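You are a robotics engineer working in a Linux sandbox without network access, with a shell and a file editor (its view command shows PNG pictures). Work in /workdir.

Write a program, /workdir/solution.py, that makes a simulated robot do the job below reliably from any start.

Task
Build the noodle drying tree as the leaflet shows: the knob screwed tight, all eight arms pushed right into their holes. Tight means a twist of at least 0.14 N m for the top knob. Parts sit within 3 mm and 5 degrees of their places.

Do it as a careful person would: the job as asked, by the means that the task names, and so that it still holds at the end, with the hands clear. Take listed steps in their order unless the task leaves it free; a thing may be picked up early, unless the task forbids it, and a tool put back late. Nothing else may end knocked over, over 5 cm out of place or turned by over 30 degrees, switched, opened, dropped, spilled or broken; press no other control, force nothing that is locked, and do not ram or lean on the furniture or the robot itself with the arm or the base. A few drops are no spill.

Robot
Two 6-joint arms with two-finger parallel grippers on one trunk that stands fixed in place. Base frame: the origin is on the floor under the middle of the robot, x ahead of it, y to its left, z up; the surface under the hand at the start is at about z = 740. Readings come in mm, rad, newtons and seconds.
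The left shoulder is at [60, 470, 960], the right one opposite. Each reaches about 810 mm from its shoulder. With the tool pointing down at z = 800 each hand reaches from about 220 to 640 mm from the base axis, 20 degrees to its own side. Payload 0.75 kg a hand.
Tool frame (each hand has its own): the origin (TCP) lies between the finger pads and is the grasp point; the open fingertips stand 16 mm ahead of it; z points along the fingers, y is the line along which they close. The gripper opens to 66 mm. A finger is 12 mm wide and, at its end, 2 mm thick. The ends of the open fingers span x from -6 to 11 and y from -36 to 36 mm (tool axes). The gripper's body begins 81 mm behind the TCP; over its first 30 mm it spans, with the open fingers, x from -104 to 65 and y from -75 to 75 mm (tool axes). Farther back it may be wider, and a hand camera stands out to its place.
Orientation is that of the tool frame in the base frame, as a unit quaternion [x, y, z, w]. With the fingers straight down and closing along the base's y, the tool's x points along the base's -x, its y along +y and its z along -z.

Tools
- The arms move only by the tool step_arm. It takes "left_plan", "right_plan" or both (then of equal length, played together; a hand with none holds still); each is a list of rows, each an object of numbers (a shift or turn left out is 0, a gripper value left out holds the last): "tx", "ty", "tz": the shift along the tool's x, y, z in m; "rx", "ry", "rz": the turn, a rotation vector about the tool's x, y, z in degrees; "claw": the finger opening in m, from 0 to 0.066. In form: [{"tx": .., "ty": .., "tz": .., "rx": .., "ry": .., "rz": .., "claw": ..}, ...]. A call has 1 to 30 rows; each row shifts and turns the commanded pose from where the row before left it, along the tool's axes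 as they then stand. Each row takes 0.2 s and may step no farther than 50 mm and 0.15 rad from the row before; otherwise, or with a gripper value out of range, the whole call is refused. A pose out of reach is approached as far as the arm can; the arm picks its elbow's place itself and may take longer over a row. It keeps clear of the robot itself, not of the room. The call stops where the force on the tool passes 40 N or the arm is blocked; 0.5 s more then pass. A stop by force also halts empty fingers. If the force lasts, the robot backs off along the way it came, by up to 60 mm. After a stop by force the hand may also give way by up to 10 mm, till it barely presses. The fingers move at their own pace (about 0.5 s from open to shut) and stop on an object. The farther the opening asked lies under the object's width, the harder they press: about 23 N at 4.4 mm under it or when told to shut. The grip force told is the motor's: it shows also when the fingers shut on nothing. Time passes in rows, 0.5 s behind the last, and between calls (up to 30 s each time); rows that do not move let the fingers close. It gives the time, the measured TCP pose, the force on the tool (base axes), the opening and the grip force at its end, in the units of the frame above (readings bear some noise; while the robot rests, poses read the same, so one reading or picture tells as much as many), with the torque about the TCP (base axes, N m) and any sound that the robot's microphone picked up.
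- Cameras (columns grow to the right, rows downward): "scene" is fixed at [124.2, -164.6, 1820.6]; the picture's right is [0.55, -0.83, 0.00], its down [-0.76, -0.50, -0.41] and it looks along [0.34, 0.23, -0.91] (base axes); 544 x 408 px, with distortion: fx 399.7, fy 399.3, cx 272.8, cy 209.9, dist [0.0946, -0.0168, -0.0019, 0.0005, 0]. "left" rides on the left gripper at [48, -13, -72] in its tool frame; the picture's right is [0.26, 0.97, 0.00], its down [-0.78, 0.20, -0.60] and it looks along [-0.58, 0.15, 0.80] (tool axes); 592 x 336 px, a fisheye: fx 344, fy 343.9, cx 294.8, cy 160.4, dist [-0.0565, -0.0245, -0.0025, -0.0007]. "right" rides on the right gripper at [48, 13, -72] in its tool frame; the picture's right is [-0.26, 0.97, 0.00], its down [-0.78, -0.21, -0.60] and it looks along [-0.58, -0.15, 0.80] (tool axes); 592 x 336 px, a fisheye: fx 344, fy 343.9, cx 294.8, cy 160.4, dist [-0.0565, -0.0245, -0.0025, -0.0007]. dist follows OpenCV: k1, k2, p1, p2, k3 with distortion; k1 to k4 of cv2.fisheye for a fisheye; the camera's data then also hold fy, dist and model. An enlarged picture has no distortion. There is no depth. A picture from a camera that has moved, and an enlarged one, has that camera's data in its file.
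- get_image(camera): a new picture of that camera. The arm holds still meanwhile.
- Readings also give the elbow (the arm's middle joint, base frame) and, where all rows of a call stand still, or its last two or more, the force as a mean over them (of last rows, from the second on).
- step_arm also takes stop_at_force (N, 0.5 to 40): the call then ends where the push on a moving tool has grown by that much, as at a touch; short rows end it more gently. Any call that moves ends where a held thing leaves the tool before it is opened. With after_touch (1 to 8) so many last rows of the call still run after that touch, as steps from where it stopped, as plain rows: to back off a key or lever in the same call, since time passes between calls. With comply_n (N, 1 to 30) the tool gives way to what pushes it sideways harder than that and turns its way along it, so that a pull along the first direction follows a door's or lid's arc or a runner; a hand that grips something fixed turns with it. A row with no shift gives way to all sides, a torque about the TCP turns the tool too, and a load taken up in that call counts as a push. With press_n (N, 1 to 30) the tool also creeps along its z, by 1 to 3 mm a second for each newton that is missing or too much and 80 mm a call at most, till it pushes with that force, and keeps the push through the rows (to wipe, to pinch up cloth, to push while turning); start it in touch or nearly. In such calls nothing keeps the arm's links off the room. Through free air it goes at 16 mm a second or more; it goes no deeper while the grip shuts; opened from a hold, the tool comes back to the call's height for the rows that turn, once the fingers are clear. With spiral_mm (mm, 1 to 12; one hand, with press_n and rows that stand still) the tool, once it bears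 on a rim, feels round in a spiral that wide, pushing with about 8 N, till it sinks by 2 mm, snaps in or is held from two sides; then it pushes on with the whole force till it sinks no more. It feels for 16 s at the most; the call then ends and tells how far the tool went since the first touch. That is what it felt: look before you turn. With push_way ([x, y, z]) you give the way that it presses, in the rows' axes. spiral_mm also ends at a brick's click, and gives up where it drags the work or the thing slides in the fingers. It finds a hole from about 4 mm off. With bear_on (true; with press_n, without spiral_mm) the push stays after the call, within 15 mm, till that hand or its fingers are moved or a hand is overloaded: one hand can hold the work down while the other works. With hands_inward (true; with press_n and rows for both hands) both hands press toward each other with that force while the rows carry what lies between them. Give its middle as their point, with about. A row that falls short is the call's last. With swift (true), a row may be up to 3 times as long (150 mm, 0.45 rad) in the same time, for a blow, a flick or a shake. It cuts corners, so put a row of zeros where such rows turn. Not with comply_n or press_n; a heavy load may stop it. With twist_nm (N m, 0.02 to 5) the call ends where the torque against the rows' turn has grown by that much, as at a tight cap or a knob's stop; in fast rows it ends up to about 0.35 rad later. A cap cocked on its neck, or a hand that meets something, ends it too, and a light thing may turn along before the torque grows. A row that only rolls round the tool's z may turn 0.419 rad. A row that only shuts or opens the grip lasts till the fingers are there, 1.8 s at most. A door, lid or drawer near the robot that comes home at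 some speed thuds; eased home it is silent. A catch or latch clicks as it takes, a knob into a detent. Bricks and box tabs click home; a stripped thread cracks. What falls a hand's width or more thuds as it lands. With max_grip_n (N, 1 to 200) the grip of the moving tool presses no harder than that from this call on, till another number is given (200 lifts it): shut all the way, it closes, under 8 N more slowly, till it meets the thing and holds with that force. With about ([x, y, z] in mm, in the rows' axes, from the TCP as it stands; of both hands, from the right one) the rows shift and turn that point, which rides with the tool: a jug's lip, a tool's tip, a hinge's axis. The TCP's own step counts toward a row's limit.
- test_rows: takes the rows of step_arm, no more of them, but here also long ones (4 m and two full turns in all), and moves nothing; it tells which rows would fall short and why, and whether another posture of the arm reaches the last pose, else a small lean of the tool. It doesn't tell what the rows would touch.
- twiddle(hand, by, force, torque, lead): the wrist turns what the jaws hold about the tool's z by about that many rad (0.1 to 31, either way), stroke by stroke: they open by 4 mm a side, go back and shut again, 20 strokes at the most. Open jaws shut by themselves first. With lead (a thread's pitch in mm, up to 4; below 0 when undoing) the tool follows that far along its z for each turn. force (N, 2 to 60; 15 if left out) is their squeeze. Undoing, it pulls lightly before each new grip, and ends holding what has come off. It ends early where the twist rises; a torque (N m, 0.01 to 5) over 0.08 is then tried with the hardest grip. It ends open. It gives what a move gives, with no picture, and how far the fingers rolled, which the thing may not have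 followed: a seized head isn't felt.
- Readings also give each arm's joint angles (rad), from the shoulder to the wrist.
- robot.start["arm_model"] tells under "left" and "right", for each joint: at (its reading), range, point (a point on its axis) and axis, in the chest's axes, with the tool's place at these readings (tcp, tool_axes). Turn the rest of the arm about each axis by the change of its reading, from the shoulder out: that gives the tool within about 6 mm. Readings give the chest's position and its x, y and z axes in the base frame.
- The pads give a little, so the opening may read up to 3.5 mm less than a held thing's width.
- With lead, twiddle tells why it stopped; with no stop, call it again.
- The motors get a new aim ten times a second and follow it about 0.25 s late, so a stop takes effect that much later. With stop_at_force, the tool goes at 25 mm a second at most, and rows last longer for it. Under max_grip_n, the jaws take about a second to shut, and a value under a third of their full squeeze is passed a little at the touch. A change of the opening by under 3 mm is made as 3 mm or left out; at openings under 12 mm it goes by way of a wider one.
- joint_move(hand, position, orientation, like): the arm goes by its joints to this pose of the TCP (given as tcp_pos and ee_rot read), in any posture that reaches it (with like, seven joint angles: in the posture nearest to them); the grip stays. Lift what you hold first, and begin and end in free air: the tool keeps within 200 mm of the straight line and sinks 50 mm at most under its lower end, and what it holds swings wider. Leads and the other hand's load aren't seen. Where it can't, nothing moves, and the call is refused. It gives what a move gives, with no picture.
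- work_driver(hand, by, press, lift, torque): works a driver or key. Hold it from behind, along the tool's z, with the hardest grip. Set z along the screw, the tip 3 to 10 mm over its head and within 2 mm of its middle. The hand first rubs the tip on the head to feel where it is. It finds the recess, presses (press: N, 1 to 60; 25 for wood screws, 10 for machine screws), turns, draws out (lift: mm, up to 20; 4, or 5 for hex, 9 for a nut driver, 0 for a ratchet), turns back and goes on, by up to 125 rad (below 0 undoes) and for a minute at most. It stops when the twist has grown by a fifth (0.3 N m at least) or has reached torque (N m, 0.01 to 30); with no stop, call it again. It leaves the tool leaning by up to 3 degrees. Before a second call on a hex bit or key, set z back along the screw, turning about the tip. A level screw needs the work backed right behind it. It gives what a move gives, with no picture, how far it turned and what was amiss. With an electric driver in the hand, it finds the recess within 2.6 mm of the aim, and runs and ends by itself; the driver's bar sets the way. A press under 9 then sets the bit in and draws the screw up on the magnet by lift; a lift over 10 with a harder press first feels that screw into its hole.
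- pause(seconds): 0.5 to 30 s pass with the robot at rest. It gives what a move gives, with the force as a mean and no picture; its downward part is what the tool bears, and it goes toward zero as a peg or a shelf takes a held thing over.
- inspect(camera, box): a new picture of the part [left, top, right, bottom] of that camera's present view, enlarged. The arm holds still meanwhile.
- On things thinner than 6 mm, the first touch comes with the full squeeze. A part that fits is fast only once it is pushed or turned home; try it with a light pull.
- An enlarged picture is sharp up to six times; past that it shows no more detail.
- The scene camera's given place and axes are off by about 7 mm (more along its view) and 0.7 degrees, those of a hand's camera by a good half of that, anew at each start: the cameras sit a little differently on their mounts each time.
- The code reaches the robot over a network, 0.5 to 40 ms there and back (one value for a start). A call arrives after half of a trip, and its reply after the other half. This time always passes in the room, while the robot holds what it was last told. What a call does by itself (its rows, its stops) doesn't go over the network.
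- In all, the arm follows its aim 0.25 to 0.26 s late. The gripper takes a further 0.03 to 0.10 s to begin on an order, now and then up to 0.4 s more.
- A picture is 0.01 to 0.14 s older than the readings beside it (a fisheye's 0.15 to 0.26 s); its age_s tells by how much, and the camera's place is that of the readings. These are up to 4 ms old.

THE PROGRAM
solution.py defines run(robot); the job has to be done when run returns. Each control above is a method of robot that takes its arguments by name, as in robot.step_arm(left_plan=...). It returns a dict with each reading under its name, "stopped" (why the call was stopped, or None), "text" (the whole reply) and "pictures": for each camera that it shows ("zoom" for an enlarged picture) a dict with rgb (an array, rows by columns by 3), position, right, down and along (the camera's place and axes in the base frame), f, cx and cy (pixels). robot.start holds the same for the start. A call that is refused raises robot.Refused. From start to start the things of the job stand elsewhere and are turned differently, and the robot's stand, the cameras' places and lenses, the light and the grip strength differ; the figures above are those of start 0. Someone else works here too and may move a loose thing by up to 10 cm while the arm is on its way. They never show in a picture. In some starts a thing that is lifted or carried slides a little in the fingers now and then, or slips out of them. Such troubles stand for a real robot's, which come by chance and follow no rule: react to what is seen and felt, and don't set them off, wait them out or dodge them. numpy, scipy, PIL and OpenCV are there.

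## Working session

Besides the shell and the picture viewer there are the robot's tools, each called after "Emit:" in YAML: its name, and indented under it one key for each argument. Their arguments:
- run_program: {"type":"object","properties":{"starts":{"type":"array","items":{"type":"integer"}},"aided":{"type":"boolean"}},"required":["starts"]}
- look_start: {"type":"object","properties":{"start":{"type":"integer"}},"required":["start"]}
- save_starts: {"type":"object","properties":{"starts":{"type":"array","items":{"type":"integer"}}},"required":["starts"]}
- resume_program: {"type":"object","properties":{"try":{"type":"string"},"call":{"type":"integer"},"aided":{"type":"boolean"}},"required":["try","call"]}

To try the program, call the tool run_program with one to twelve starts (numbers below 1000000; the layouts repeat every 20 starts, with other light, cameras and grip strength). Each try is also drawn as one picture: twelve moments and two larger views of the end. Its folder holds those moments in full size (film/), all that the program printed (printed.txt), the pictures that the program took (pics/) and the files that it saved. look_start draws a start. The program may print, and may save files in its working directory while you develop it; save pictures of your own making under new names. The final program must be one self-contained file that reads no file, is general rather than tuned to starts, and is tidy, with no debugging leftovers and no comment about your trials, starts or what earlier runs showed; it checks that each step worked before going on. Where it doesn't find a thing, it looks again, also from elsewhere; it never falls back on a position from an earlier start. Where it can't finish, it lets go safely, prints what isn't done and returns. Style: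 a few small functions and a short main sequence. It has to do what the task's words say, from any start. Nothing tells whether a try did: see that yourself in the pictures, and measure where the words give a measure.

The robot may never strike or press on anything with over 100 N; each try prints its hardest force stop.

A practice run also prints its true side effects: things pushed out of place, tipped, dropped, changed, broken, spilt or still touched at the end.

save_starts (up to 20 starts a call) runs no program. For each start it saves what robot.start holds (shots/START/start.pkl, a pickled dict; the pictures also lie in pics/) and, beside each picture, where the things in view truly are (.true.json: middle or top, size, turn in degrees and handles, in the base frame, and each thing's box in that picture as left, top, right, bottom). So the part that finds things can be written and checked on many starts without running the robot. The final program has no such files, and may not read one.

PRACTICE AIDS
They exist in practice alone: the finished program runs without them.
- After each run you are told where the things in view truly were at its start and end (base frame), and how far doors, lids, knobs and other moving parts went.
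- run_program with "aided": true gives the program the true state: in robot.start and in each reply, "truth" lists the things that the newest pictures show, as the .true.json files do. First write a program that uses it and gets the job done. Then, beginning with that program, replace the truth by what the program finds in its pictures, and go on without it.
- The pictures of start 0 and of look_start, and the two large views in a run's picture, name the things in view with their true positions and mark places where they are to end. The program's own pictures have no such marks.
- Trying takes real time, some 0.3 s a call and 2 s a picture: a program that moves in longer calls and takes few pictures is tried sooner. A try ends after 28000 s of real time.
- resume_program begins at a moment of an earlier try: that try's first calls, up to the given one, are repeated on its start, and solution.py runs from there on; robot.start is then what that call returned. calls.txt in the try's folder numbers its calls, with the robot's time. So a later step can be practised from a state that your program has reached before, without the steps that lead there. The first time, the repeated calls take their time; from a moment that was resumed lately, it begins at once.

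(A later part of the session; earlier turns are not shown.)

```bash
cd /workdir && cat src/50_workshop.py src/55_search.py
```

```text
# ---------------------------------------------------------------- the workshop

TUCKED = -0.35, 1.5
HOLDING = np.array([0.0, -0.2, 1.85, 0.0, 1.3, 0.0])
# Shifts of the tool: up, toward the shoulder, back along the fingers and to the side.
WAYS_OUT = np.array([(70, 0, 0, 0), (0, 0, 70, 0), (150, 40, 0, 0), (60, 0, 120, 0), (230, 100, 0, 0), (100, 180, 0, 0),
                     (50, 20, 0, 120), (50, 20, 0, -120), (200, 150, 0, 130), (200, 150, 0, -130)])


def spread(mm, degrees):
    """Spreads for a pose; each may be one number or three, in base axes."""
    return np.r_[np.broadcast_to(mm, 3), np.broadcast_to(degrees, 3) * DEG] + 1e-6


class Room:
    """What one arm and its load have to keep clear of as things stand now, or with the other arm in the posture beside."""

    def __init__(self, shop, arm, without=(), beside=None):
        self.arm, partner = arm, shop.partner(arm)
        self.floor = min([TABLE] + [t.corners[:, 2].min() for t in without])
        self.load = [(t.shape, inv(arm.T) @ t.T) for t in shop.things if t.rides_on(arm)]
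        standing = [(t.shape, t.T) for t in shop.things if not t.rides_on(arm) and t not in without] + shop.keep_out
        self.large = [(shape, inv(T)) for shape, T in standing if shape.solids[0].radius > 100]
        self.points = np.vstack([apply(T, shape.skin) for shape, T in standing] + [np.zeros((1, 3))])
        body = partner.body(partner.q, partner.gap) if beside is None else partner.body(beside, 40)
        self.partner = np.vstack([apply(T, shape.skin) for shape, T in body])

    def make_way(self, shift):
        """Leave the other arm room to make that shift."""
        self.partner = np.r_[self.partner, self.partner + shift]

    def clearance(self, q, gap, loaded=False):
        least, tool = 100.0, self.arm.forward(q)
        for shape, T in self.arm.body(q, gap) + [(shape, tool @ grip) for shape, grip in self.load if loaded]:
            corners, back = apply(T, shape.corners), inv(T)
            least = min(least, corners[:, 2].min() - self.floor, shape.distance(apply(back, self.points)),
                        shape.distance(apply(back, self.partner)) - 10,
                        *(large.distance(apply(N, corners)) for large, N in self.large))
        return least

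    def ways_out(self, q):
        """Postures to pass on leaving q: raised, drawn in, backed off, to the side, or with the arm tucked up."""
        T = self.arm.forward(q)
        inward = unit((self.arm.shoulder - T[:3, 3]) * [1, 1, 0])
        ways = np.array([UP, inward, -T[:3, 2], np.cross(UP, inward)])
        found = [self.arm.solve(pose(shift @ ways) @ T, q) for shift in WAYS_OUT]
        found = [p for p in found if p is not None]
        return found + [np.r_[q[0] + swing, TUCKED, q[3:]] for swing in (0, -0.4, 0.4)]

    def route(self, goal, gap, margin=25):
        """Postures between which the arm can swing to the goal, by the shortest free way; or None."""
        arm = self.arm
        nodes = [goal, arm.q, *self.ways_out(goal), *self.ways_out(arm.q)]
        room = cache(lambda k: self.clearance(nodes[k], gap, True))

        def is_free(a, b):
            steps = between(arm, nodes[a], nodes[b], 20)
            return (b == 1 or room(b) > 0.8 * margin) and all(
                self.clearance(steps[k], gap, True) > min(margin, room(a) - 2 + 3 * k, room(b) - 2 + 3 * (len(steps) - 1 - k))
                for k in sorted(range(len(steps)), key=lambda k: k % 5))

        ways, left = [(0, 0, [0])], set(range(len(nodes)))
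        while ways:
            _, length, way = heapq.heappop(ways)
            if way[-1] in left and (len(way) == 1 or is_free(*way[-2:])):
                if way[-1] == 1:
                    return [nodes[k] for k in way[::-1]]
                left.remove(way[-1])
                for k in left:
                    further = length + 0.3 + norm(nodes[k] - nodes[way[-1]])
                    heapq.heappush(ways, (further + norm(nodes[k] - nodes[1]), further, way + [k]))
        return None


def between(arm, a, b, step):
    """Postures from a to b, about step apart at the tool."""
    ways = [gap_to(arm.forward(a + (b - a) * s), arm.forward(a + (b - a) * (s + 0.25))) for s in (0, 0.25, 0.5, 0.75)]
    length = max(sum(max(norm(way[:3]), 250 * norm(way[3:])) for way in ways), 150 * np.abs(b - a).max())
    count = int(np.ceil(length / step - 0.01))
    return [a + (b - a) * (k + 1) / count for k in range(count)]


def hidden_share(screens, eye, points):
    return np.any([solid.hides(apply(inv(T), eye), apply(inv(T), points)) for shape, T in screens for solid in shape.solids], 0).mean()


def placed(view):
    """A hand's view, placed by its arm's calibration."""
    q = view.angles + view.arm.offset
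    view.T = view.arm.forward(q) @ view.arm.camera
    view.screens = [(shape, inv(view.T) @ T) for shape, T in view.arm.body(q, view.gap)[:2] + view.beside]
    return view


class Workshop:
    """The two arms and what is known of the things on the table."""

    def __init__(self, robot):
        self.robot, readings = robot, dict(robot.start)
        self.left, self.right = Arm(robot, 'left', readings), Arm(robot, 'right', readings)
        self.things, self.keep_out, self.table_edge = [], [], 0.0
        self.last_seen, self.ruled_out = [], {}

    def partner(self, arm):
        return self.right if arm is self.left else self.left

    def nearest_first(self, point):
        return sorted((self.left, self.right), key=lambda arm: norm(arm.shoulder - point))

    def all(self, kind):
        return [thing for thing in self.things if thing.kind == kind]

    def __getitem__(self, kind):
        return self.all(kind)[0]

    def loose(self):
        return [thing for thing in self.things if thing.carrier is None]

    def load(self, arm):
        return next((thing for thing in self.things if thing.carrier is arm), None)

    def lose(self, part):
        self.things.remove(part)
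        self.last_seen = [part.at]

    def room_at(self, points, things, overhang=0):
        """How far points on the table are from its near edge, from the zones to keep out of and from these things."""
        shapes = [(thing.shape, thing.T) for thing in things] + self.keep_out
        sides = [ConvexHull(apply(T, shape.corners)[:, :2]).equations for shape, T in shapes]
        return np.min([points[..., 0] + overhang - self.table_edge] + [(points[..., :2] @ s[:, :2].T + s[:, 2]).max(-1) for s in sides], 0)

    def park(self, arm):
        """Put an arm out of the way; one that holds a part stays over the table."""
        rest = HOLDING if self.load(arm) else arm.rest
        if np.abs(arm.q - rest).max() > 0.2:
            self.travel(arm, rest)

    def travel(self, arm, goal):
        """Swing the arm to a posture by a free way."""
        room = Room(self, arm)
        route = room.route(goal, arm.gap) or room.route(goal, arm.gap, 12) or room.route(goal, arm.gap, 3)
        if route is None:
            raise Trouble(f'no free way for the {arm.side} arm')
        arm.swing(arm.q)
        steps = [q for a, b in zip(route, route[1:]) for q in between(arm, a, b, 6)]
        for straight_wrist, stretch in itertools.groupby(steps, key=lambda q: abs(q[4]) < 0.16):
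            stretch = list(stretch)
            if straight_wrist:
                arm.swing(stretch[-1])
            else:
                eased = 0.5 - 0.5 * np.cos(np.linspace(0, np.pi, len(stretch) // 4 + 3)[1:])
                arm.follow([stretch[k] for k in np.round(eased * (len(stretch) - 1)).astype(int)])

    def look(self, arm, points=None):
        """A view from the arm's camera, enlarged around the points if there are any."""
        arm.call('pause', seconds=0.5)
        if points is None:
            picture = self.robot.get_image(camera=arm.side)['pictures'][arm.side]
        else:
            window = Lens(arm.picture).window(apply(inv(arm.T @ arm.camera), points))
            picture = self.robot.inspect(camera=arm.side, box=window)['pictures']['zoom']
        view = View(picture)
        view.arm, view.angles, view.gap = arm, arm.angles(view.told @ inv(arm.told_camera)), arm.gap
        view.poses = {thing: thing.T @ inv(thing.place) for thing in self.things}
        partner = self.partner(arm)
        view.beside = partner.body(partner.q, partner.gap)
        return placed(view)

    def refine(self, views, loose, shaky=(), reach=6.0):
        """Fit the poses of the loose things {thing: spread}, carriers first, and of the shaky views' cameras.

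        Returns, for each thing, the share of its outline that found an edge.
        """
        things, shaky = list(loose), list(shaky)
        poses = [thing.T for thing in things]
        then = [[view.poses[t] @ t.place if isinstance(t.carrier, Arm) else t.T for t in things] for view in views]
        hidden = [(t.shape, t.T) for t in self.things if t not in loose]

        def moved(stood, x):
            shifts = {}
            for thing, T, dx in zip(things, stood, x.reshape(-1, 6)):
                shifts[thing] = shifts.get(thing.carrier, np.eye(4)) @ nudged(T @ thing.pivot, dx) @ inv(T @ thing.pivot)
            return [shifts[thing] @ T for thing, T in zip(things, stood)]

        def model(x):
            sway = dict(zip(shaky, x.reshape(-1, 6)[len(things):]))
            cameras = [inv(nudged(view.T, sway[view]) if view in sway else view.T) for view in views]
            return [camera @ T for camera, stood in zip(cameras, then) for T in moved(stood, x)]

        spreads = np.concatenate([*loose.values()] + [spread(1.5, 0.3)] * len(shaky))
        x = None
        for grain, reaches in (reach / 10, (10, 7, 5)), (reach / 25, (7, 4)), (reach / 60, (5, 3, 2.5)):
            coarse = [v.shrunk(grain * v.f[0] / max(min(norm(gap_to(v.T, T)[:3]) for T in poses), 80), hidden) for v in views]
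            x, found, count = fit([(v, t.shape) for v in coarse for t in things], model, spreads, reaches, x)
        for thing, T in zip(things, moved(poses, x)):
            thing.T = T
        for view, dx in zip(shaky, x.reshape(-1, 6)[len(things):]):
            view.T = nudged(view.T, dx)
        found, count = (a.reshape(len(views), -1).sum(0) for a in (found * count, count))
        return dict(zip(things, found / (count + 10)))

    def watch(self, arm, points, azimuth, dip, distance, subjects=(), unlike=()):
        """Bring the arm's camera to look at some points, as nearly as it can in that azimuth and that steeply down.

        The azimuth counts from the shoulder's bearing, inward. The direction differs from those of the views unlike.
        The other hand is left room to go on with a part that it holds.
        """
        partner, room, options = self.partner(arm), Room(self, arm), []
        point, gap = np.mean(points, 0), arm.gap if self.load(arm) else OPEN
        if held := self.load(partner):
            room.make_way(-40 * held.axis)
        for aside, steeper, farther, roll in itertools.product(range(-75, 76, 15), (0, -10, -22, -35, 12, 25), (0, 50, 110), (0, 30, -30)):
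            heading = bearing(point - arm.shoulder) - arm.sign * (azimuth + aside) * DEG
            q = arm.viewing(point, heading, (dip + steeper) * DEG, distance + farther, roll * DEG)
            if q is not None and abs(q[4]) > 0.2 and dip + steeper > -8:
                options.append((0.5 * strain(q) + abs(aside) / 20 + abs(steeper) / 15 + farther / 70 + abs(roll) / 80, q))
        screens = partner.body(partner.q, partner.gap) + [(t.shape, t.T) for t in self.things if t not in subjects]
        spots = [[p for p in around(middle, 14) if all(shape.distance(apply(inv(T), [p])) > 1 for shape, T in screens)]
                 or [middle + 14 * UP] for middle in points]
        postures = [q for _, q in sorted(options, key=lambda option: option[0])]

        @cache
        def flaws(k):
            eye = (arm.forward(postures[k]) @ arm.camera)[:3, 3]
            alike = max([abs(unit(eye - point) @ unit(view.T[:3, 3] - point)) - 0.68 for view in unlike] + [0])
            hidden = max(hidden_share(screens + arm.body(postures[k], OPEN)[:2], eye, group) for group in spots)
            return int((hidden + 4 * alike) / 0.34)

        for grade, (k, q) in itertools.product(range(3), enumerate(postures)):
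            if flaws(k) == grade and room.clearance(q, gap, True) > 20 and room.route(q, arm.gap):
                self.travel(arm, q)
                return arm.set_gap(gap) if gap - arm.gap > 3 else None
        raise Trouble(f'no place for the {arm.side} camera')


# ---------------------------------------------------------------- looking for things

FLIP = pose(R=turn([np.pi, 0, 0]))
LYING = turn([0, np.pi / 2, 0])
KIT = {'post': 1, 'red hub': 1, 'dark hub': 1, 'long sleeve': 1, 'washer': 1, 'short sleeve': 1, 'knob': 1, 'dowel': 8}
SLABS = 'parts board', 'dowel board', 'base'
REDNESS = {'red hub': (0.55, 2), 'dark hub': (0.1, 0.55), 'knob': (0.15, 0.6), 'washer': (-0.1, 0.5)}


def spot_slab(views, kind, low, high, yaws):
    """The pose of a board or the base, found by its being bluer or redder than the table on all four sides."""
    width, depth, height = np.ptp(SHAPES[kind].solids[0].corners, axis=0)
    plan = Plan(views, low, high, TABLE + height, 6)
    tint = plan.tint(RED, GREEN) if kind == 'base' else plan.tint(BLUE, RED)
    edges, options = plan.rises(tint.clip(np.median(tint[plan.cover > 0.05]))), []
    sides = [Shape([line]).outline(UP, 6) for line in frame(width, depth, 0).lines]
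    for R in map(yawed, yaws):
        scores = np.prod([plan.scores(edges, points @ R.T, ways @ R.T).clip(0) + 0.05 for points, ways in sides], 0)
        options.append((scores.max(), R, plan.points.reshape(-1, 3)[scores.argmax()]))
    _, R, (x, y, _) = max(options, key=lambda option: option[0])
    return pose([x, y, TABLE + half_length(kind)], R)


def ways_to_rest(kind):
    """A part's axes at rest, the height of what it rests on, and the yaws in degrees that differ from above."""
    if kind in ('post', 'dowel'):
        return [(LYING, height, range(0, 180, 3)) for height in (4, 18)]
    return [(np.eye(3), 4, range(0, 90, 15) if 'hub' in kind else [0])] + [(LYING, 4, range(0, 180, 12))] * (kind != 'washer')


def from_above(shape, R):
    eye = 400 * R[2]
    points, ways = shape.outline(eye, 3)
    seen = ~np.any([solid.hides(eye, points) for solid in shape.solids], 0)
    return points[seen] @ R.T, ways[seen] @ R.T


def guesses(shop, views, kind, centre, radius):
    """Poses at which a part's outline shows all round from above, and its colour too."""
    known = [(t.shape, t.T) for t in shop.things if 'board' not in t.kind]
    for R, height, yaws in ways_to_rest(kind):
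        points, ways = from_above(SHAPES[kind], R)
        z, rim = TABLE + height - (SHAPES[kind].corners @ R[2]).min(), radius + norm(points).max()
        plan = Plan(views, centre - rim, centre + rim, z + np.median(points[:, 2]), 2.5, known)
        (least, most), redness = REDNESS.get(kind, (0.0, 0.6)), cv2.blur(plan.tint(RED, GREEN), (5, 5))
        possible = (redness > least) & (redness < most) & (shop.room_at(plan.points, []) > 0)
        for point in shop.ruled_out.get(kind, []):
            possible &= level_span(plan.points, point) > 15
        sides = [np.cos(bearing((points / np.ptp(points, axis=0).clip(1)).T) - k * np.pi / 2) > 0.7 for k in range(4)]
        scores = possible * np.array([np.prod([plan.scores(plan.edges, points[s] @ Y.T, ways[s] @ Y.T) for s in sides], 0)
                                      for Y in map(yawed, np.radians(yaws))])
        for _ in range(3):
            k, row, column = np.unravel_index(scores.argmax(), scores.shape)
            if scores.max() > 0.1 ** 4:
                yield pose([*plan.points[row, column, :2], z], yawed(yaws[k] * DEG) @ R)
            scores[:, norm(plan.points - plan.points[row, column]) < 25] = 0


def best_views(views, point):
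    def merit(view):
        pixel = view.pixels_of(point)
        return (view.shows(pixel, 20) and view.clear[int(pixel[1]), int(pixel[0])]) / norm(point - view.T[:3, 3])
    return [view for view in sorted(views, key=merit, reverse=True)[:6] if merit(view)]


def agreement(shop, views, thing, play, reach=6.0):
    """Fit one thing to the views. Enlarged ones show more than their cameras' places are known to, so these may sway."""
    views = [copy(view) for view in views]
    return shop.refine(views, {thing: play}, [view for view in views if view.model is None and len(views) > 1], reach)[thing]


def likeliest(shop, views, part, poses, play, reach=6.0):
    """Fit a part from the one of these poses that the views bear out best. Returns how well they do."""
    options = []
    for part.T in poses:
        options.append((shop.refine(views, {part: play}, reach=reach)[part], part.T))
    share, part.T = max(options, key=lambda option: option[0])
    return share


def best_fit(shop, views, kind, poses, least):
    """A part at the one of these poses that the views bear out best, or None."""
    options = [(least, None)]
    for T in poses:
        part, near = Thing(kind, T, sure=False), best_views(views, T[:3, 3])
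        if len(near) > 1:
            options.append((agreement(shop, near, part, spread(4, [6, 6, 15])), part))
    return max(options, key=lambda option: option[0])[1]


def spot(shop, views, kind, poses, least):
    """Add the part that is at one of these poses, if any is. The knob's and the post's ends take a second look."""
    part = best_fit(shop, views, kind, poses, least)
    if part and kind == 'knob':
        axes = [np.eye(3), FLIP[:3, :3]] + [yawed(k * np.pi / 5) @ LYING for k in range(10)]
        part = best_fit(shop, views, kind, [pose(part.at, R) for R in axes], 0)
    if part and kind == 'post':
        part = best_fit(shop, views, kind, [backed(part.T, s) @ end for s in range(-48, 49, 8) for end in (np.eye(4), FLIP)], 0)
    if part:
        part.level_out(np.pi if kind == 'knob' else 4 * DEG)
        shop.things.append(part)
    return part


def confirm(shop, views, thing, least=0.33, reach=6.0):
    """Refine the pose of a thing that lies still, if the views show it there."""
    T = thing.T
    if agreement(shop, views, thing, spread([4, 4, 0.8], [0.7, 0.7, 5]), reach) < least:
        thing.T = T
        return False
    thing.level_out(np.pi if thing.kind == 'knob' else 4 * DEG)
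    return True


def sweep(shop, centre):
    """Views of the table all round a point."""
    arm, views = shop.nearest_first(centre)[0], []
    shop.park(shop.partner(arm))
    for shift in (-130, -130), (100, -130), (200, 0), (100, 130), (-130, 130), (-50, 0):
        with suppress(Trouble):
            shop.watch(arm, [np.r_[centre[:2] + shift, TABLE]], 0, 65, 380, shop.things)
            views.append(shop.look(arm))
    return views


def follow_up(shop, views, slab):
    """Find a board or the base again after it has been moved. Returns whether the views show it."""
    T = slab.T
    slab.T = spot_slab(views, slab.kind, slab.at - 260, slab.at + 260, bearing(T[:3, 0]) + np.arange(-44, 45, 2) * DEG)
    found = confirm(shop, views, slab)
    slab.T = slab.T if found else T
    return found


def take_stock(shop, views, centre):
    """Check the loose things that the views show, then look in them for the parts that are missing.

    A part that shows neither at its old place nor elsewhere is left to a closer look.
    """
    doubted = []
    for thing in shop.loose():
        near = best_views(views, thing.at)
        if len(near) < 2 or confirm(shop, near, thing):
            continue
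        if thing.kind in SLABS:
            follow_up(shop, views, thing)
        else:
            shop.things.remove(thing)
            doubted.append(thing)
    for kind, count in KIT.items():
        for _ in range(count - len(shop.all(kind))):
            spot(shop, views, kind, guesses(shop, views, kind, centre, 270), 0.35)
    for part in doubted:
        if len(shop.all(part.kind)) < KIT[part.kind] and all(norm(part.at - other.at) > 15 for other in shop.things):
            shop.things.append(part)


def locate_base(shop):
    """Look at the base, and search for it if it is not there."""
    base = shop['base']
    arm = min(shop.nearest_first(base.at), key=lambda arm: shop.load(arm) is not None)
    shop.park(shop.partner(arm))
    shop.watch(arm, [base.at], 0, 55, 330, shop.things)
    if not confirm(shop, [shop.look(arm, base.corners)], base, 0.5, 10) and not follow_up(shop, sweep(shop, base.at), base):
        raise Trouble('the base is not seen')


def locate(shop, part):
    """Look closely at a loose part, from three sides if need be. Returns the part as it lies there, or None."""
    arm, views = shop.nearest_first(part.at)[0], []
    shop.park(shop.partner(arm))
    for azimuth, dip in (0, 60), (45, 45), (-45, 45):
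        with suppress(Trouble):
            shop.watch(arm, [part.at], azimuth, dip, 190 + part.shape.solids[0].radius, [part], views)
            views.append(shop.look(arm, np.vstack([part.corners, around(part.at, 55)])))
            if part.sure and confirm(shop, views, part, 0.4):
                return part
    if len(views) < 2 and part.sure:
        raise Trouble(f'no good look at the {part.kind}')
    shop.things.remove(part)
    seen = spot(shop, views, part.kind, [part.T, *guesses(shop, views, part.kind, part.at, 30)], 0.3)
    if seen:
        seen.sure = True
    elif part.sure:
        shop.last_seen = [part.at]
    else:
        shop.ruled_out.setdefault(part.kind, []).append(part.at)
    return seen


def find(shop, kind):
    """A loose part of that kind: one that is known, else one near the last place, else one anywhere on the table."""
    def known():
        parts = sorted((part for part in shop.loose() if part.kind == kind), key=lambda part: (part.attempts // 2, not part.sure, -part.at[1]))
        return locate(shop, parts[0]) if parts else None

    if part := known():
        return part
    near = shop.table_edge + 150
    for centre in shop.last_seen + [(near, 0), (near, 320), (near, -320), (near + 220, 320), (near + 180, 0)]:
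        centre = np.r_[centre[:2], TABLE]
        views = sweep(shop, centre)
        for _ in range(2):
            take_stock(shop, views, centre)
            if part := known():
                return part
    raise Hopeless(f'found no {kind} on the table')
```

```bash
cd /workdir && cat src/57_survey.py src/60_handle.py
```

```text
# ---------------------------------------------------------------- the survey

# The left arm's views for the calibration; the right arm's are their mirror images. Per view: the point
# looked at, the azimuth from the shoulder's bearing, the dip, the distance and the roll (mm and degrees).
SCAN = ((450, 150, 40, 70, 450, 0), (450, 300, 20, 80, 350, 0), (600, 300, 20, 60, 400, 0), (450, 300, -20, 40, 450, -90),
        (500, 0, 0, 40, 450, -90), (500, 0, 40, 40, 450, -90), (450, 150, 40, 40, 400, 45), (450, 150, -40, 105, 300, 90))
# Rounds of the calibration, from coarse to fine: how far the pictures are shrunk, and the reaches in pixels.
ROUNDS = [[(12, (6, 5, 4, 3)), (8, (5, 4, 3))], [(8, (6, 4, 3)), (5, (5, 4))], [(3, (6, 4, 3)), (2, (4, 3)), (1, (4, 3, 2))]]
ROBOT_PLATE = box((-200, 205), (-650, 650), (740, 835))
LEAFLET = Shape(solids=[Solid([(x, y, z) for x, z in ((0, 740), (155, 1010), (400, 740), (400, 1010)) for y in (-620, 0)])])


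def scan(shop, arm):
    shop.park(shop.partner(arm))
    for x, y, aside, dip, distance, roll in SCAN:
        point = np.array([x, arm.sign * y, TABLE])
        heading = bearing(point - arm.shoulder) + arm.sign * aside * DEG
        shop.travel(arm, arm.viewing(point, heading, dip * DEG, distance, arm.sign * roll * DEG))
        yield shop.look(arm)


def calibrate(shop, views, things, stages):
    """Fit the joints' offsets, the mounts of shoulders and cameras, and the things' places to the views.

    Returns the share of the outlines that found an edge.
    """
    arms, stood = (shop.left, shop.right), [thing.T for thing in things]
    spreads = np.r_[np.tile(np.r_[np.full(6, 2 * DEG), spread(4, 0.3), spread(1.5, 0.25)], 2), np.tile([50, 50, 0.3], len(things))]
    x = np.zeros(len(spreads))
    x[:36] = np.ravel([np.r_[a.offset, gap_to(a.told_camera, a.camera), gap_to(pose(a.shoulder), a.mount)] for a in arms])

    def model(x):
        for arm, (offset, camera, mount) in zip(arms, x[:36].reshape(2, 3, 6)):
            arm.offset, arm.camera, arm.mount = offset, nudged(arm.told_camera, camera), nudged(pose(arm.shoulder), mount)
        poses, seen = [slid(T, dx) for T, dx in zip(stood, x[36:].reshape(-1, 3))], []
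        for view in views:
            tool = inv(view.arm.camera)
            room = tool @ inv(view.arm.forward(view.angles + view.arm.offset))
            seen += [room @ T for T in poses] + [tool @ pose([0, side * view.gap / 2, 0]) for side in FINGER_EDGES]
        return seen

    shapes = [thing.shape for thing in things] + list(FINGER_EDGES.values())
    for factor, reaches in stages:
        coarse = [view.shrunk(factor) for view in views]
        x, found, count = fit([(view, shape) for view in coarse for shape in shapes], model, spreads, reaches, x)
        model(x)
        views = [placed(view) for view in views]
    for thing, T, dx in zip(things, stood, x[36:].reshape(-1, 3)):
        thing.T = slid(T, dx)
    return np.average(found, weights=count + 1e-6)


def table_edge(views, base):
    plan = Plan(views, (130, -400), (base.at[0] - 110, 400), TABLE, 4)
    return plan.points[0, np.argmax(plan.edges[0].mean(0) * plan.rises(plan.tint(RED, GREEN))[0].mean(0)), 0]


def survey(shop):
    """Calibrate the arms on the boards and the base, then find the parts."""
    shop.things = []
    shop.keep_out = [(box((150, 1100), (-600, 750), (740, 870)) + box((600, 1100), (-600, 750), (870, 1020)), np.eye(4))]
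    left, right = list(scan(shop, shop.left)), list(scan(shop, shop.right))
    slant, square = np.arange(-30, 31, 3) * DEG, np.arange(0, 90, 3) * DEG
    for stages in ROUNDS:
        shop.things = [Thing(kind, spot_slab(views, kind, (200, y0), (800, y1), yaws)) for kind, views, y0, y1, yaws in (
            ('parts board', left, -50, 650, slant), ('dowel board', right, -600, 100, slant), ('base', left + right, -300, 300, square))]
        found = calibrate(shop, left + right, shop.things, stages)
    if found < 0.5:
        raise Trouble('the calibration does not fit the pictures')
    shop.table_edge, rack = table_edge(left + right, shop['base']), shop['dowel board'].T
    shop.keep_out = [(ROBOT_PLATE, np.eye(4)), (LEAFLET, pose([rack[0, 3] + 120, 0, 0]))]
    shop.things += [Thing('dowel', rack @ pose([0, y, 18.5], LYING)) for y in np.arange(-122.5, 123, 35)]
    shop.things += [Thing('post', shop['parts board'].T @ pose([3, 115, 21], LYING))]
    centre = shop['parts board'].at + [45, 0, 0]
    take_stock(shop, left + right + sweep(shop, centre), centre)
    return True


# ---------------------------------------------------------------- taking and carrying

# Per part, in the order of preference: the hand's leans from the part's axis in degrees (below zero with the
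# camera toward the part's top), the heights on that axis to grip at, and how far toward the fingertips it lies.
GRIPS = {
    'post': ((68, 76, 84), (-46, -30, -10, 20, 42, 82), (0, 8, 12)),
    'long sleeve': ((55, 65, 75), (20, 32), (0, 6)),
    'dark hub': ((42, 48, 30), (5, 7, 9), (2, 6)),
    'short sleeve': ((45, 55, 65), (4, 10), (0, 6)),
    'red hub': ((25, 35, 15, 45), (4, 6, 8), (2, 6)),
    'washer': ((20, 30, 10, 38), (1.5, 3, 4, 5), (11.5,)),
    'knob': ((0,), (2, 5), (8,)),
    'dowel': ((-60, 60, -75, 75, 90, -90), (20, 0, 35, 50), (7, 11, 13.5)),
}
PASSING_GRIPS = dict(GRIPS, knob=((48, 35, 60, 135), (0, 2), (8, 11)), dowel=((55, -55, 62, -62, 70, -70, 85, -85), (28, 20), (7, 11, 13.5)))
SECOND_GRIPS = dict(GRIPS, dowel=((60, -60, 45, -45, 75, -75, 30, 82, -82, 90, -90), (35, 20, 50, 61), (7, 11)))
DRAGGING_GRIPS = (68, 62, 76), (-46, -38), (0, 8)
STEADYING_GRIPS = (48, 60, 36, 72), (2,), (8,)
WIDTHS = {'post': 14, 'long sleeve': 32, 'short sleeve': 32, 'dark hub': 60, 'red hub': 60, 'washer': 40, 'knob': 30, 'dowel': 9}
RELEASE = {kind: width + 12 for kind, width in WIDTHS.items()} | {'dowel': 36}
RETREAT = dict.fromkeys(WIDTHS, 45) | {'knob': 24}


class Seat:
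    """A part's place on its anchor, or in the room. It may go there turned by any multiple of pitch degrees.

    It comes along -z: it is measured at the height hover, and enters its seat at the height entry.
    """

    def __init__(self, kind, anchor, place, entry, hover, pitch, lying=False):
        self.kind, self.anchor, self.place, self.lying = kind, anchor, place, lying
        self.entry, self.hover, self.pitch = entry, hover, pitch
        turns = [yawed(angle * DEG) for angle in range(0, 360, pitch)]
        self.spins = [a @ LYING @ b for a in turns for b in turns] if lying else turns
        self.spin, self.fastened = self.spins[0], kind != 'knob'

    @property
    def T(self):
        return self.anchor.T @ self.place if self.anchor else self.place

    def above(self, height):
        return self.T @ pose([0, 0, height], self.spin)

    def tool(self, part, height):
        return self.above(height) @ inv(part.place)

    def close_in(self, part, height, tries):
        """Settle a held part at that height, with its leading end in line."""
        part.carrier.settle(self.tool(part, height), tries, backed(part.place, half_length(part.kind)), 0.4)

    def height(self, part):
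        return (inv(self.T) @ part.T)[2, 3]

    def engages(self, part):
        """Whether the part is in line with the seat, and no higher than where it hovers."""
        offset = inv(self.T) @ part.T
        return norm(offset[:2, 3]) < 12 and -8 < offset[2, 3] < self.hover + 8 and offset[2, 2] > 0.95

    def take_spin_of(self, part):
        self.spin = max(self.spins, key=lambda spin: np.sum(self.T[:3, :3] @ spin * part.T[:3, :3]))

    def rest_of_way(self, part):
        """This seat for a part that engages it already, and keeps its spin."""
        self.take_spin_of(part)
        return Seat(self.kind, self.anchor, self.place @ pose(R=self.spin), self.entry, self.height(part), 360)

    def postures(self, arm, grip):
        """The costs, spins and hovering postures with which a part in that grip can be seated, best first."""
        options, spin = [], self.spin
        for self.spin in self.spins:
            high = arm.solve(self.above(self.hover + 4) @ grip)
            low = None if high is None else arm.solve(self.above(0) @ grip)
            if low is not None:
                upward = max((self.above(0) @ grip)[2, 2] + 0.3, 0)
                options.append((strain(high) + strain(low) + 2 * np.abs(high - low).max() + 3 * upward, self.spin, high))
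        self.spin = spin
        return sorted(options, key=lambda option: option[0])

    def choose(self, room, grip):
        """Settle on the best spin for which the hand's way is free; returns the hovering posture or None."""
        for _, self.spin, q in self.postures(room.arm, grip)[:16]:
            down = room.arm.straight(q, self.above(0) @ grip, 25)
            back = down and room.arm.straight(down[-1], backed(self.above(0) @ grip, RETREAT[self.kind]), 25)
            if back and all(room.clearance(p, RELEASE[self.kind]) > 1 for p in [q] + down + back):
                return q
        return None


def standing_by(shop, arm, seat):
    """The posture of the arm that does not seat the part. For a dowel, it needs room to hold the knob."""
    if seat.kind != 'dowel' or seat.anchor is None:
        return arm.rest
    knob = shop['knob'].at
    return arm.solve(backed(pose(knob, pointing(bearing(knob - arm.shoulder), 60 * DEG)), 8))


def run_up(part):
    """From how far the hand comes up to a part. There is little reach to spare over the stud."""
    return 27 if part.kind == 'knob' and part.entered else 55


def plan_grasp(shop, arm, part, seat, grips, shifts=()):
    """The best free grasp that also reaches the seat: the tool's pose in the part's frame, and the opening.

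    The other hand makes these shifts from where it is; with none, it goes out of the way.
    """
    options, seating = [], {}
    for (i, lean), (j, height), (k, depth) in itertools.product(*map(enumerate, grips)):
        for azimuth in range(0, 360, 90 if part.kind == 'post' else 15):
            grip = pose([0, 0, height], pointing(azimuth * DEG, lean * DEG)) @ pose([-4.5 * (lean != 0), 0, -depth])
            key = i, j, k, azimuth % seat.pitch
            for side in (np.eye(4), FLIP)[:1 if part.kind in ('post', 'knob') or seat.engages(part) else 2]:
                T = part.T @ side @ grip
                q = arm.solve(T) if T[2, 2] < -0.15 else None
                if q is not None:
                    if key not in seating:
                        seating[key] = min([option[0] for option in seat.postures(arm, grip)] + [np.inf])
                    options.append((strain(q) + seating[key] / 2 + 0.2 * (i + j + k) + 3 * abs(T[2, 1]), key, grip, side, q))
    partner = shop.partner(arm)
    room, later = (Room(shop, arm, [part], q) for q in (None if shifts else partner.rest, standing_by(shop, partner, seat)))
    for shift in shifts:
        room.make_way(shift)
    blocked, routes = set(), 5
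    for cost, key, grip, side, q in sorted(options, key=lambda option: option[0])[:400]:
        for opening in np.minimum(WIDTHS[part.kind] + np.array([16, 9]), OPEN):
            if cost < np.inf and routes and key not in blocked and room.clearance(q, opening) > 1.5:
                path = arm.straight(q, backed(part.T @ side @ grip, run_up(part)), 14)
                if not path or any(room.clearance(p, opening) < 3 for p in path):
                    continue
                if seat.choose(later, grip) is None:
                    blocked.add(key)
                elif room.route(path[-1], opening):
                    part.T = part.T @ side
                    return grip, opening
                else:
                    routes -= 1
                break
    return None


def holds(arm, part):
    return abs(arm.gap + 1.5 - WIDTHS[part.kind]) < 3.5


def come_up(shop, arm, part, grip, opening):
    """Bring the open hand to just before a part. Returns its view from there."""
    arm.set_gap(opening)
    shop.travel(arm, arm.solve(backed(part.T @ grip, run_up(part)), arm.solve(part.T @ grip)))
    return shop.look(arm, np.vstack([part.corners, around(part.at, 40)]))


def move_in(arm, T):
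    arm.glide(backed(T, 26))
    arm.settle(backed(T, 26), 3, along=0.4)
    arm.glide(backed(T, 3), 6)
    arm.settle(T)


def close_on(arm, part, grip):
    move_in(arm, part.T @ grip)
    arm.set_gap(0)
    if not holds(arm, part):
        let_go(arm, part)
        raise Trouble(f'the fingers did not close on the {part.kind}')
    part.ride_on(arm)
    part.place[1, 3], part.attempts = 0, 0


def take(shop, arm, part, grip, opening):
    """Close the hand on a part, after a last look from just before it."""
    planned = part.at
    if not confirm(shop, [come_up(shop, arm, part, grip, opening)], part, 0.3, 8):
        raise Trouble(f'the {part.kind} is no longer where it was')
    if norm(part.at - planned) > 7:
        raise Trouble(f'the {part.kind} has moved')
    close_on(arm, part, grip)


def retreat(arm, part):
    return -RETREAT[part.kind] * arm.T[:3, 2]


def let_go(arm, part, **options):
    arm.relax()
    arm.set_gap(RELEASE[part.kind], **options)
    arm.glide(pose(retreat(arm, part)) @ arm.T, 8)


def carry(shop, arm, part, seat):
    """Bring a held part to hover over its seat. Returns whether the arm reaches it."""
    q = seat.choose(Room(shop, arm, beside=standing_by(shop, shop.partner(arm), seat)), inv(part.place))
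    if q is not None:
        shop.park(shop.partner(arm))
        shop.travel(arm, q)
        arm.glide(seat.tool(part, seat.hover), 2)
    return q is not None


def places_to_put_down(shop, arm, kind, taker, avoid=()):
    """Seats on the bare table within the arm's reach, the handiest for the taker first."""
    points = np.array([(x, y, TABLE) for x in range(260, 700, 30) for y in range(-500, 560, 30)])
    standing = [thing for thing in shop.things if not isinstance(thing.carrier, Arm)]
    room = shop.room_at(points, [*standing, *avoid]) - SHAPES[kind].solids[0].radius
    cost = np.maximum(level_span(points, taker.shoulder), 480) - 2 * np.minimum(room, 30)
    best = [points[k] for k in np.argsort(cost) if room[k] > 12 and level_span(points[k], arm.shoulder) < 680][:24:2]
    upright = [Seat(kind, None, pose(point + half_length(kind) * UP), 0, 25, 15) for point in best]
    lying = [Seat(kind, None, pose(point + (WIDTHS[kind] / 2 + drop) * UP), 0, 25, 45, lying=True) for drop in (0, 6, 12) for point in best]
    return lying if kind in ('post', 'dowel') else upright + lying * (kind == 'knob')


def meeting_places(shop, giver):
    """Seats in the air over the tree, where a dowel lies across between the arms."""
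    return [Seat('dowel', None, pose([shop['post'].at[0] + x, 0, z], turn([side * giver.sign * np.pi / 2, 0, 0])), 0, 0, 15)
            for side in (-1, 1) for x, z in ((110, 1030), (40, 1060), (-30, 1080))]


def stopovers(shop, arm, seat):
    """Where an arm can leave a part that it cannot bring to its seat, so that it can be taken on from there."""
    if seat.kind == 'dowel':
        yield from meeting_places(shop, arm)
        return
    if seat.kind == 'knob':
        yield seat
    taker = shop.nearest_first(seat.T[:3, 3])[0]
    for place in places_to_put_down(shop, arm, seat.kind, taker):
        if place.lying or plan_grasp(shop, taker, Thing(seat.kind, place.T), seat, GRIPS[seat.kind]):
            yield place


def choose_hand(shop, part, ways):
    """The arm, grip and opening for the first of the ways (arm, seat, grips) that is open. The other arm makes way."""
    for arm, seat, grips in ways:
        if grasp := plan_grasp(shop, arm, part, seat, grips):
            shop.park(shop.partner(arm))
            return arm, *grasp
    raise Trouble(f'no hand can take the {part.kind}')


def pick(shop, part, ways, lift=50):
    arm, grip, opening = choose_hand(shop, part, ways)
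    take(shop, arm, part, grip, opening)
    if lift:
        arm.glide(lifted(arm.T, lift))
    return arm


def ways_to_go_on(shop, part, seat):
    return ((arm, seat.rest_of_way(part), SECOND_GRIPS[part.kind]) for arm in shop.nearest_first(part.at))


def fetch(shop, part, seat):
    """Take a part so that it can go to its seat, or else so that it can be passed on."""
    arms = shop.nearest_first(part.at)
    part.attempts += 1
    if seat.engages(part):
        return pick(shop, part, ways_to_go_on(shop, part, seat), lift=0)
    direct = ((arm, seat, GRIPS[part.kind]) for arm in arms)
    passing = ((arm, stop, PASSING_GRIPS[part.kind]) for arm in arms for stop in stopovers(shop, arm, seat))
    return pick(shop, part, itertools.chain(direct, passing))


def put_down(shop, arm, part, seats):
    for seat in seats:
        if carry(shop, arm, part, seat):
            arm.glide(seat.tool(part, 6), 4)
            for height in 2, -1.5:
                arm.settle(seat.tool(part, height), 1)
            part.ride_on(None)
            part.sure = False
            return let_go(arm, part)
    raise Trouble(f'no place to put the {part.kind} down')


def set_aside(shop, part, avoid=()):
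    """Put a part down on the bare table, clear of the things to avoid."""
    def places(arm):
        return places_to_put_down(shop, arm, part.kind, arm, avoid)

    if not isinstance(part.carrier, Arm):
        pick(shop, part, ((arm, place, PASSING_GRIPS[part.kind]) for arm in shop.nearest_first(part.at) for place in places(arm)))
    put_down(shop, part.carrier, part, places(part.carrier))


def hand_over(shop, giver, part, seat):
    taker = shop.partner(giver)
    for meeting in meeting_places(shop, giver):
        if carry(shop, giver, part, meeting) and (grasp := plan_grasp(shop, taker, part, seat, GRIPS[part.kind], [retreat(giver, part)])):
            giver.relax()
            take(shop, taker, part, *grasp)
            return let_go(giver, part)
    raise Trouble(f'the {part.kind} cannot change hands')
```

```bash
cd /workdir && diff bak/src7/70_build.py src/70_build.py | head -220; cat /tmp/ed1.py | head -120; echo ------; cat /tmp/ed2.py | head -120
```

```text
61c61
<     """Measure a held part against the tree, with the other hand's camera from two sides. Returns its last view."""
---
>     """Measure a held part against the tree, with the other hand's camera from two sides."""
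69d68
<     return views[-1]
80a80,81
>     if part.entered and seat.height(part) < seat.entry + 1:
>         return
100,106c101,140
< def height_seen(shop, dowel, seat, view):
<     """A held dowel's height over its seat, by another look from where the view was taken."""
<     again = shop.look(view.arm, outlook(dowel, seat)[1])
<     again.T = view.T @ inv(view.told) @ again.told
<     measure(shop, [again], dowel, spread(0.5, 1), spread([0.7, 0.7, 0], 0), tilt=2.0)
<     return seat.height(dowel)
< 
---
> @contextmanager
> def steadying(shop, arm, shifts):
>     """Hold the knob, too lightly to turn it, while the other hand makes these shifts.
> 
>     The post is loose in the base: left free, it tips under the lightest push and rocks the arms out of their holes.
>     """
>     knob, post, place = shop['knob'], shop['post'], shop['post'].place
>     grasp = plan_grasp(shop, arm, knob, Seat('knob', None, knob.T, 0, 0, 360), STEADYING_GRIPS, shifts)
>     if grasp is None:
>         raise Trouble(f'the {arm.side} hand cannot reach the knob')
>     top = {shop[kind]: spread(0, 0) for kind in ('red hub', 'washer', 'knob')}
>     found = shop.refine([come_up(shop, arm, knob, *grasp)], {post: spread([3, 3, 1], 0), **top})
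>     T, post.place = knob.T @ grasp[0], place
>     if max(found.values()) < 0.25:
>         raise Trouble('the top of the tree is not seen where it should be')
>     try:
>         move_in(arm, T)
>         arm.relax()
>         arm.set_gap(0, max_grip_n=10)
>         if not holds(arm, knob):
>             raise Trouble('the fingers did not close on the knob')
>         arm.play([{}] * 8, press_n=5, push_way=(-arm.T[2, :3]).tolist(), bear_on=True)
>         yield
>     finally:
>         arm.swing(arm.q)
>         let_go(arm, knob, max_grip_n=200)
> 
> 
> def push_in(shop, arm, dowel, seat):
>     """Push a dowel to the bottom of its hole, and let go. The hand on the knob tells how far the tree gives way."""
>     holder, foot = shop.partner(arm), shop['post'].at[2] - half_length('post')
>     start, lever = holder.T, (seat.T[2, 3] - foot) / (shop['knob'].at[2] - foot)
> 
>     def push(goals, enough):
>         for goal in goals:
>             arm.glide(seat.tool(dowel, goal), 1.5)
>             height = seat.height(dowel) - lever * gap_to(start, holder.T)[:3] @ seat.T[:3, 2]
>             if height < enough:
>                 break
>         return height
108,117c142,143
< def push_in(shop, arm, dowel, seat, view):
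<     """Push a dowel to the bottom of its hole, following the hole as the post tips, and ease the post back."""
<     height = seat.height(dowel)
<     for k in range(7):
<         arm.glide(seat.tool(dowel, max(height - (5 if height > seat.entry - 5 else 9), -2 - k / 2)), 1.5)
<         height = height_seen(shop, dowel, seat, view)
<         if height < 0.7 or (k > 1 and height > seat.entry - 4):
<             break
<     stand_upright(shop)
<     if height > seat.entry - 8:
---
>     enter(arm, dowel, seat)
>     if (seat.height(dowel) > 11 and push((9, 4), 12) > 12) or push((-3, -6), 0.8) > 4:
119,120c145,160
<     if seat.height(dowel) < height - 3:
<         arm.glide(seat.tool(dowel, height - 1.5), 1.5)
---
>     dowel.ride_on(seat.anchor)
>     dowel.T = seat.above(0)
>     let_go(arm, dowel)
> 
> 
> def push_home(shop, dowel, seat):
>     """Take a dowel that stands out of its hole, and push it in."""
>     arm, grip, opening = choose_hand(shop, dowel, ways_to_go_on(shop, dowel, seat))
>     dowel.ride_on(shop['base'])
>     view = come_up(shop, arm, dowel, grip, opening)
>     if shop.refine([view], {shop['base']: spread([3, 3, 2], 0), dowel: spread(0.5, 1)}, reach=8)[dowel] < 0.3:
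>         raise Trouble('the dowel is no longer where it was')
>     with steadying(shop, shop.partner(arm), [run_up(dowel) * arm.T[:3, 2], -(seat.height(dowel) + 4) * dowel.axis]):
>         close_on(arm, dowel, grip)
>         seat.take_spin_of(dowel)
>         push_in(shop, arm, dowel, seat)
173,175c213
<     view = sight(shop, arm, part, seat)
<     if not part.entered or seat.height(part) > seat.entry + 1:
<         enter(arm, part, seat)
---
>     sight(shop, arm, part, seat)
177,178c215,218
<         push_in(shop, arm, part, seat, view)
<     shop.park(view.arm)
---
>         with steadying(shop, shop.partner(arm), [-(seat.height(part) + 4) * part.axis, retreat(arm, part)]):
>             return push_in(shop, arm, part, seat)
>     enter(arm, part, seat)
>     shop.park(shop.partner(arm))
182c222
<     elif part.kind not in ('knob', 'dowel'):
---
>     elif part.kind != 'knob':
256c296
<         fetch(shop, part, seat)
---
>         (push_home if part.kind == 'dowel' else fetch)(shop, part, seat)
import sys; sys.path.insert(0,'dev'); from sub import sub
# ---- handle: split take
sub('60', '''def take(shop, arm, part, grip, opening):
    """Close the hand on a part, after a last look from just before it."""
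    arm.set_gap(opening)
    shop.travel(arm, arm.solve(backed(part.T @ grip, run_up(part)), arm.solve(part.T @ grip)))
    planned = part.at
    if not confirm(shop, [shop.look(arm, np.vstack([part.corners, around(part.at, 40)]))], part, 0.3, 8):
        raise Trouble(f'the {part.kind} is no longer where it was')
    if norm(part.at - planned) > 7:
        raise Trouble(f'the {part.kind} has moved')
    T = part.T @ grip
''', '''def come_up(shop, arm, part, grip, opening):
    """Bring the open hand to just before a part. Returns its view from there."""
    arm.set_gap(opening)
    shop.travel(arm, arm.solve(backed(part.T @ grip, run_up(part)), arm.solve(part.T @ grip)))
    return shop.look(arm, np.vstack([part.corners, around(part.at, 40)]))


def close_on(arm, part, grip):
    T = part.T @ grip
''')
sub('60', '''    part.place[1, 3], part.attempts = 0, 0

''', '''    part.place[1, 3], part.attempts = 0, 0


def take(shop, arm, part, grip, opening):
    """Close the hand on a part, after a last look from just before it."""
    planned = part.at
    if not confirm(shop, [come_up(shop, arm, part, grip, opening)], part, 0.3, 8):
        raise Trouble(f'the {part.kind} is no longer where it was')
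    if norm(part.at - planned) > 7:
        raise Trouble(f'the {part.kind} has moved')
    close_on(arm, part, grip)

''')
sub('60', '''def pick(shop, part, ways, lift=50):
    """Take a part in the first of the ways (arm, seat, grips) that is open. Returns the arm."""
    for arm, seat, grips in ways:
        if grasp := plan_grasp(shop, arm, part, seat, grips):
            shop.park(shop.partner(arm))
            take(shop, arm, part, *grasp)
            if lift:
                arm.glide(lifted(arm.T, lift))
            return arm
    raise Trouble(f'no hand can take the {part.kind}')
''', '''def choose_hand(shop, part, ways):
    """The arm, grip and opening for the first of the ways (arm, seat, grips) that is open. The other arm makes way."""
    for arm, seat, grips in ways:
        if grasp := plan_grasp(shop, arm, part, seat, grips):
            shop.park(shop.partner(arm))
            return arm, *grasp
    raise Trouble(f'no hand can take the {part.kind}')


def pick(shop, part, ways, lift=50):
    arm, grip, opening = choose_hand(shop, part, ways)
    take(shop, arm, part, grip, opening)
    if lift:
        arm.glide(lifted(arm.T, lift))
    return arm


def ways_to_go_on(shop, part, seat):
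    return ((arm, seat.rest_of_way(part), SECOND_GRIPS[part.kind]) for arm in shop.nearest_first(part.at))
''')
sub('60', '''        return pick(shop, part, ((arm, seat.rest_of_way(part), SECOND_GRIPS[part.kind]) for arm in arms), lift=0)
''', '''        return pick(shop, part, ways_to_go_on(shop, part, seat), lift=0)
''')
sub('10', 'from contextlib import suppress', 'from contextlib import contextmanager, suppress')
# ---- build
s = open('src/70_build.py').read()
a, b = s.index('def enter(arm, part, seat):'), s.index('def lower(arm, part, seat):')
s = s[:a] + '''def enter(arm, part, seat):
    """Start a held part into its seat. The knob catches on the stud by a light push."""
    if part.entered and seat.height(part) < seat.entry + 1:
        return
    seat.close_in(part, seat.hover, 2)
    arm.glide(seat.tool(part, seat.entry + 6), 3)
    seat.close_in(part, seat.entry + 3.5, 8)
    seat.close_in(part, seat.entry - 3.5, 1)
    if part.kind != 'knob':
        depth = 12 if part.kind == 'dowel' else 9
        push_on(arm, part, seat, seat.entry - depth, 4, 4)
    part.entered = True


def push_on(arm, part, seat, height, enough, most):
    """Push a held part to that height, wiggling it if it stops short by more than enough. If by more than most, back out."""
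    arm.glide(seat.tool(part, height), 1.5)
    if seat.height(part) > height + enough:
        wiggle(arm, part, seat, height - 1)
    if seat.height(part) > height + most:
        arm.glide(seat.tool(part, seat.hover), 4)
        part.entered = False
        raise Trouble(f'the {part.kind} did not go in')


def pressing_pose(shop, arm, shifts):
    """The easiest free pose for shut fingertips on the knob, while the other hand makes these shifts."""
    room, top, options = Room(shop, arm), apply(shop['knob'].T, half_length('knob') * UP), []
    for shift in shifts:
        room.make_way(shift)
    for lean, aside in itertools.product(range(20, 81, 10), range(-90, 91, 15)):
        R = pointing(bearing(top - arm.shoulder) + aside * DEG, lean * DEG)
        T = pose(top - R @ FINGERTIP, R)
        high = arm.solve(lifted(T, 25))
        if high is not None and arm.straight(high, lifted(T, -30), 14):
            options.append((strain(high) + abs(lean - 35) / 60 + abs(aside) / 90, T, high))
    for _, T, high in sorted(options, key=lambda option: option[0]):
        if room.clearance(high, 0) > 8 and room.clearance(arm.solve(lifted(T, 6), high), 0) > 2 and room.route(high, 0, 12):
            return T, high
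    raise Trouble(f'the {arm.side} hand cannot reach the knob')


@contextmanager
def steadying(shop, arm, shifts):
    """Keep a finger pressed on the knob. The post is loose in the base: left free, it tips and rocks the arms out."""
    T, high = pressing_pose(shop, arm, shifts)
------
import sys; sys.path.insert(0,'dev'); from sub import sub
sub('50', '''    """What one arm and its load have to keep clear of as things stand now, or once it is alone."""

    def __init__(self, shop, arm, without=(), alone=False):
''', '''    """What one arm and its load have to keep clear of as things stand now, or with the other arm in the posture beside."""

    def __init__(self, shop, arm, without=(), beside=None):
''')
sub('50', '''        self.partner = np.vstack([apply(T, shape.skin) for shape, T in partner.body(partner.rest if alone else partner.q, partner.gap)])
''', '''        body = partner.body(partner.q, partner.gap) if beside is None else partner.body(beside, 0)
        self.partner = np.vstack([apply(T, shape.skin) for shape, T in body])
''')
sub('60', '''    room, later = (Room(shop, arm, [part], alone) for alone in (part.carrier is not shop.partner(arm), True))
''', '''    partner = shop.partner(arm)
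    room, later = (Room(shop, arm, [part], q) for q in (None if part.carrier is partner else partner.rest, standing_by(shop, partner, seat)))
''')
sub('60', "q = seat.choose(Room(shop, arm, alone=True), inv(part.place))", "q = seat.choose(Room(shop, arm, beside=standing_by(shop, shop.partner(arm), seat)), inv(part.place))")
sub('60', '''def run_up(part):''', '''def on_knob(shop, arm, lean, aside):
    """The tool's pose with shut fingertips on top of the knob; its lean, and its turn from the shoulder's bearing, in degrees."""
    top = apply(shop['knob'].T, half_length('knob') * UP)
    R = pointing(bearing(top - arm.shoulder) + aside * DEG, lean * DEG)
    return pose(top - R @ FINGERTIP, R)


def standing_by(shop, arm, seat):
    """The posture of the arm that does not seat the part. For a dowel, it needs room to steady the tree."""
    return arm.solve(on_knob(shop, arm, 55, 0)) if seat.kind == 'dowel' and seat.anchor else arm.rest


def run_up(part):''')
sub('70', '''    room, top, options = Room(shop, arm), apply(shop['knob'].T, half_length('knob') * UP), []
''', '''    room, options = Room(shop, arm), []
''')
sub('70', '''    for lean, aside in itertools.product(range(20, 81, 10), range(-90, 91, 15)):
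        R = pointing(bearing(top - arm.shoulder) + aside * DEG, lean * DEG)
        T = pose(top - R @ FINGERTIP, R)
''', '''    for lean, aside in itertools.product(range(25, 76, 10), range(-90, 91, 15)):
        T = on_knob(shop, arm, lean, aside)
''')
sub('dev/d1.py', "room=Room(shop,arm,[part],part.carrier is not shop.partner(arm)); later=Room(shop,arm,[part],True)", "room=Room(shop,arm,[part],None if part.carrier is shop.partner(arm) else shop.partner(arm).rest); later=Room(shop,arm,[part],standing_by(shop,shop.partner(arm),seat))")
```

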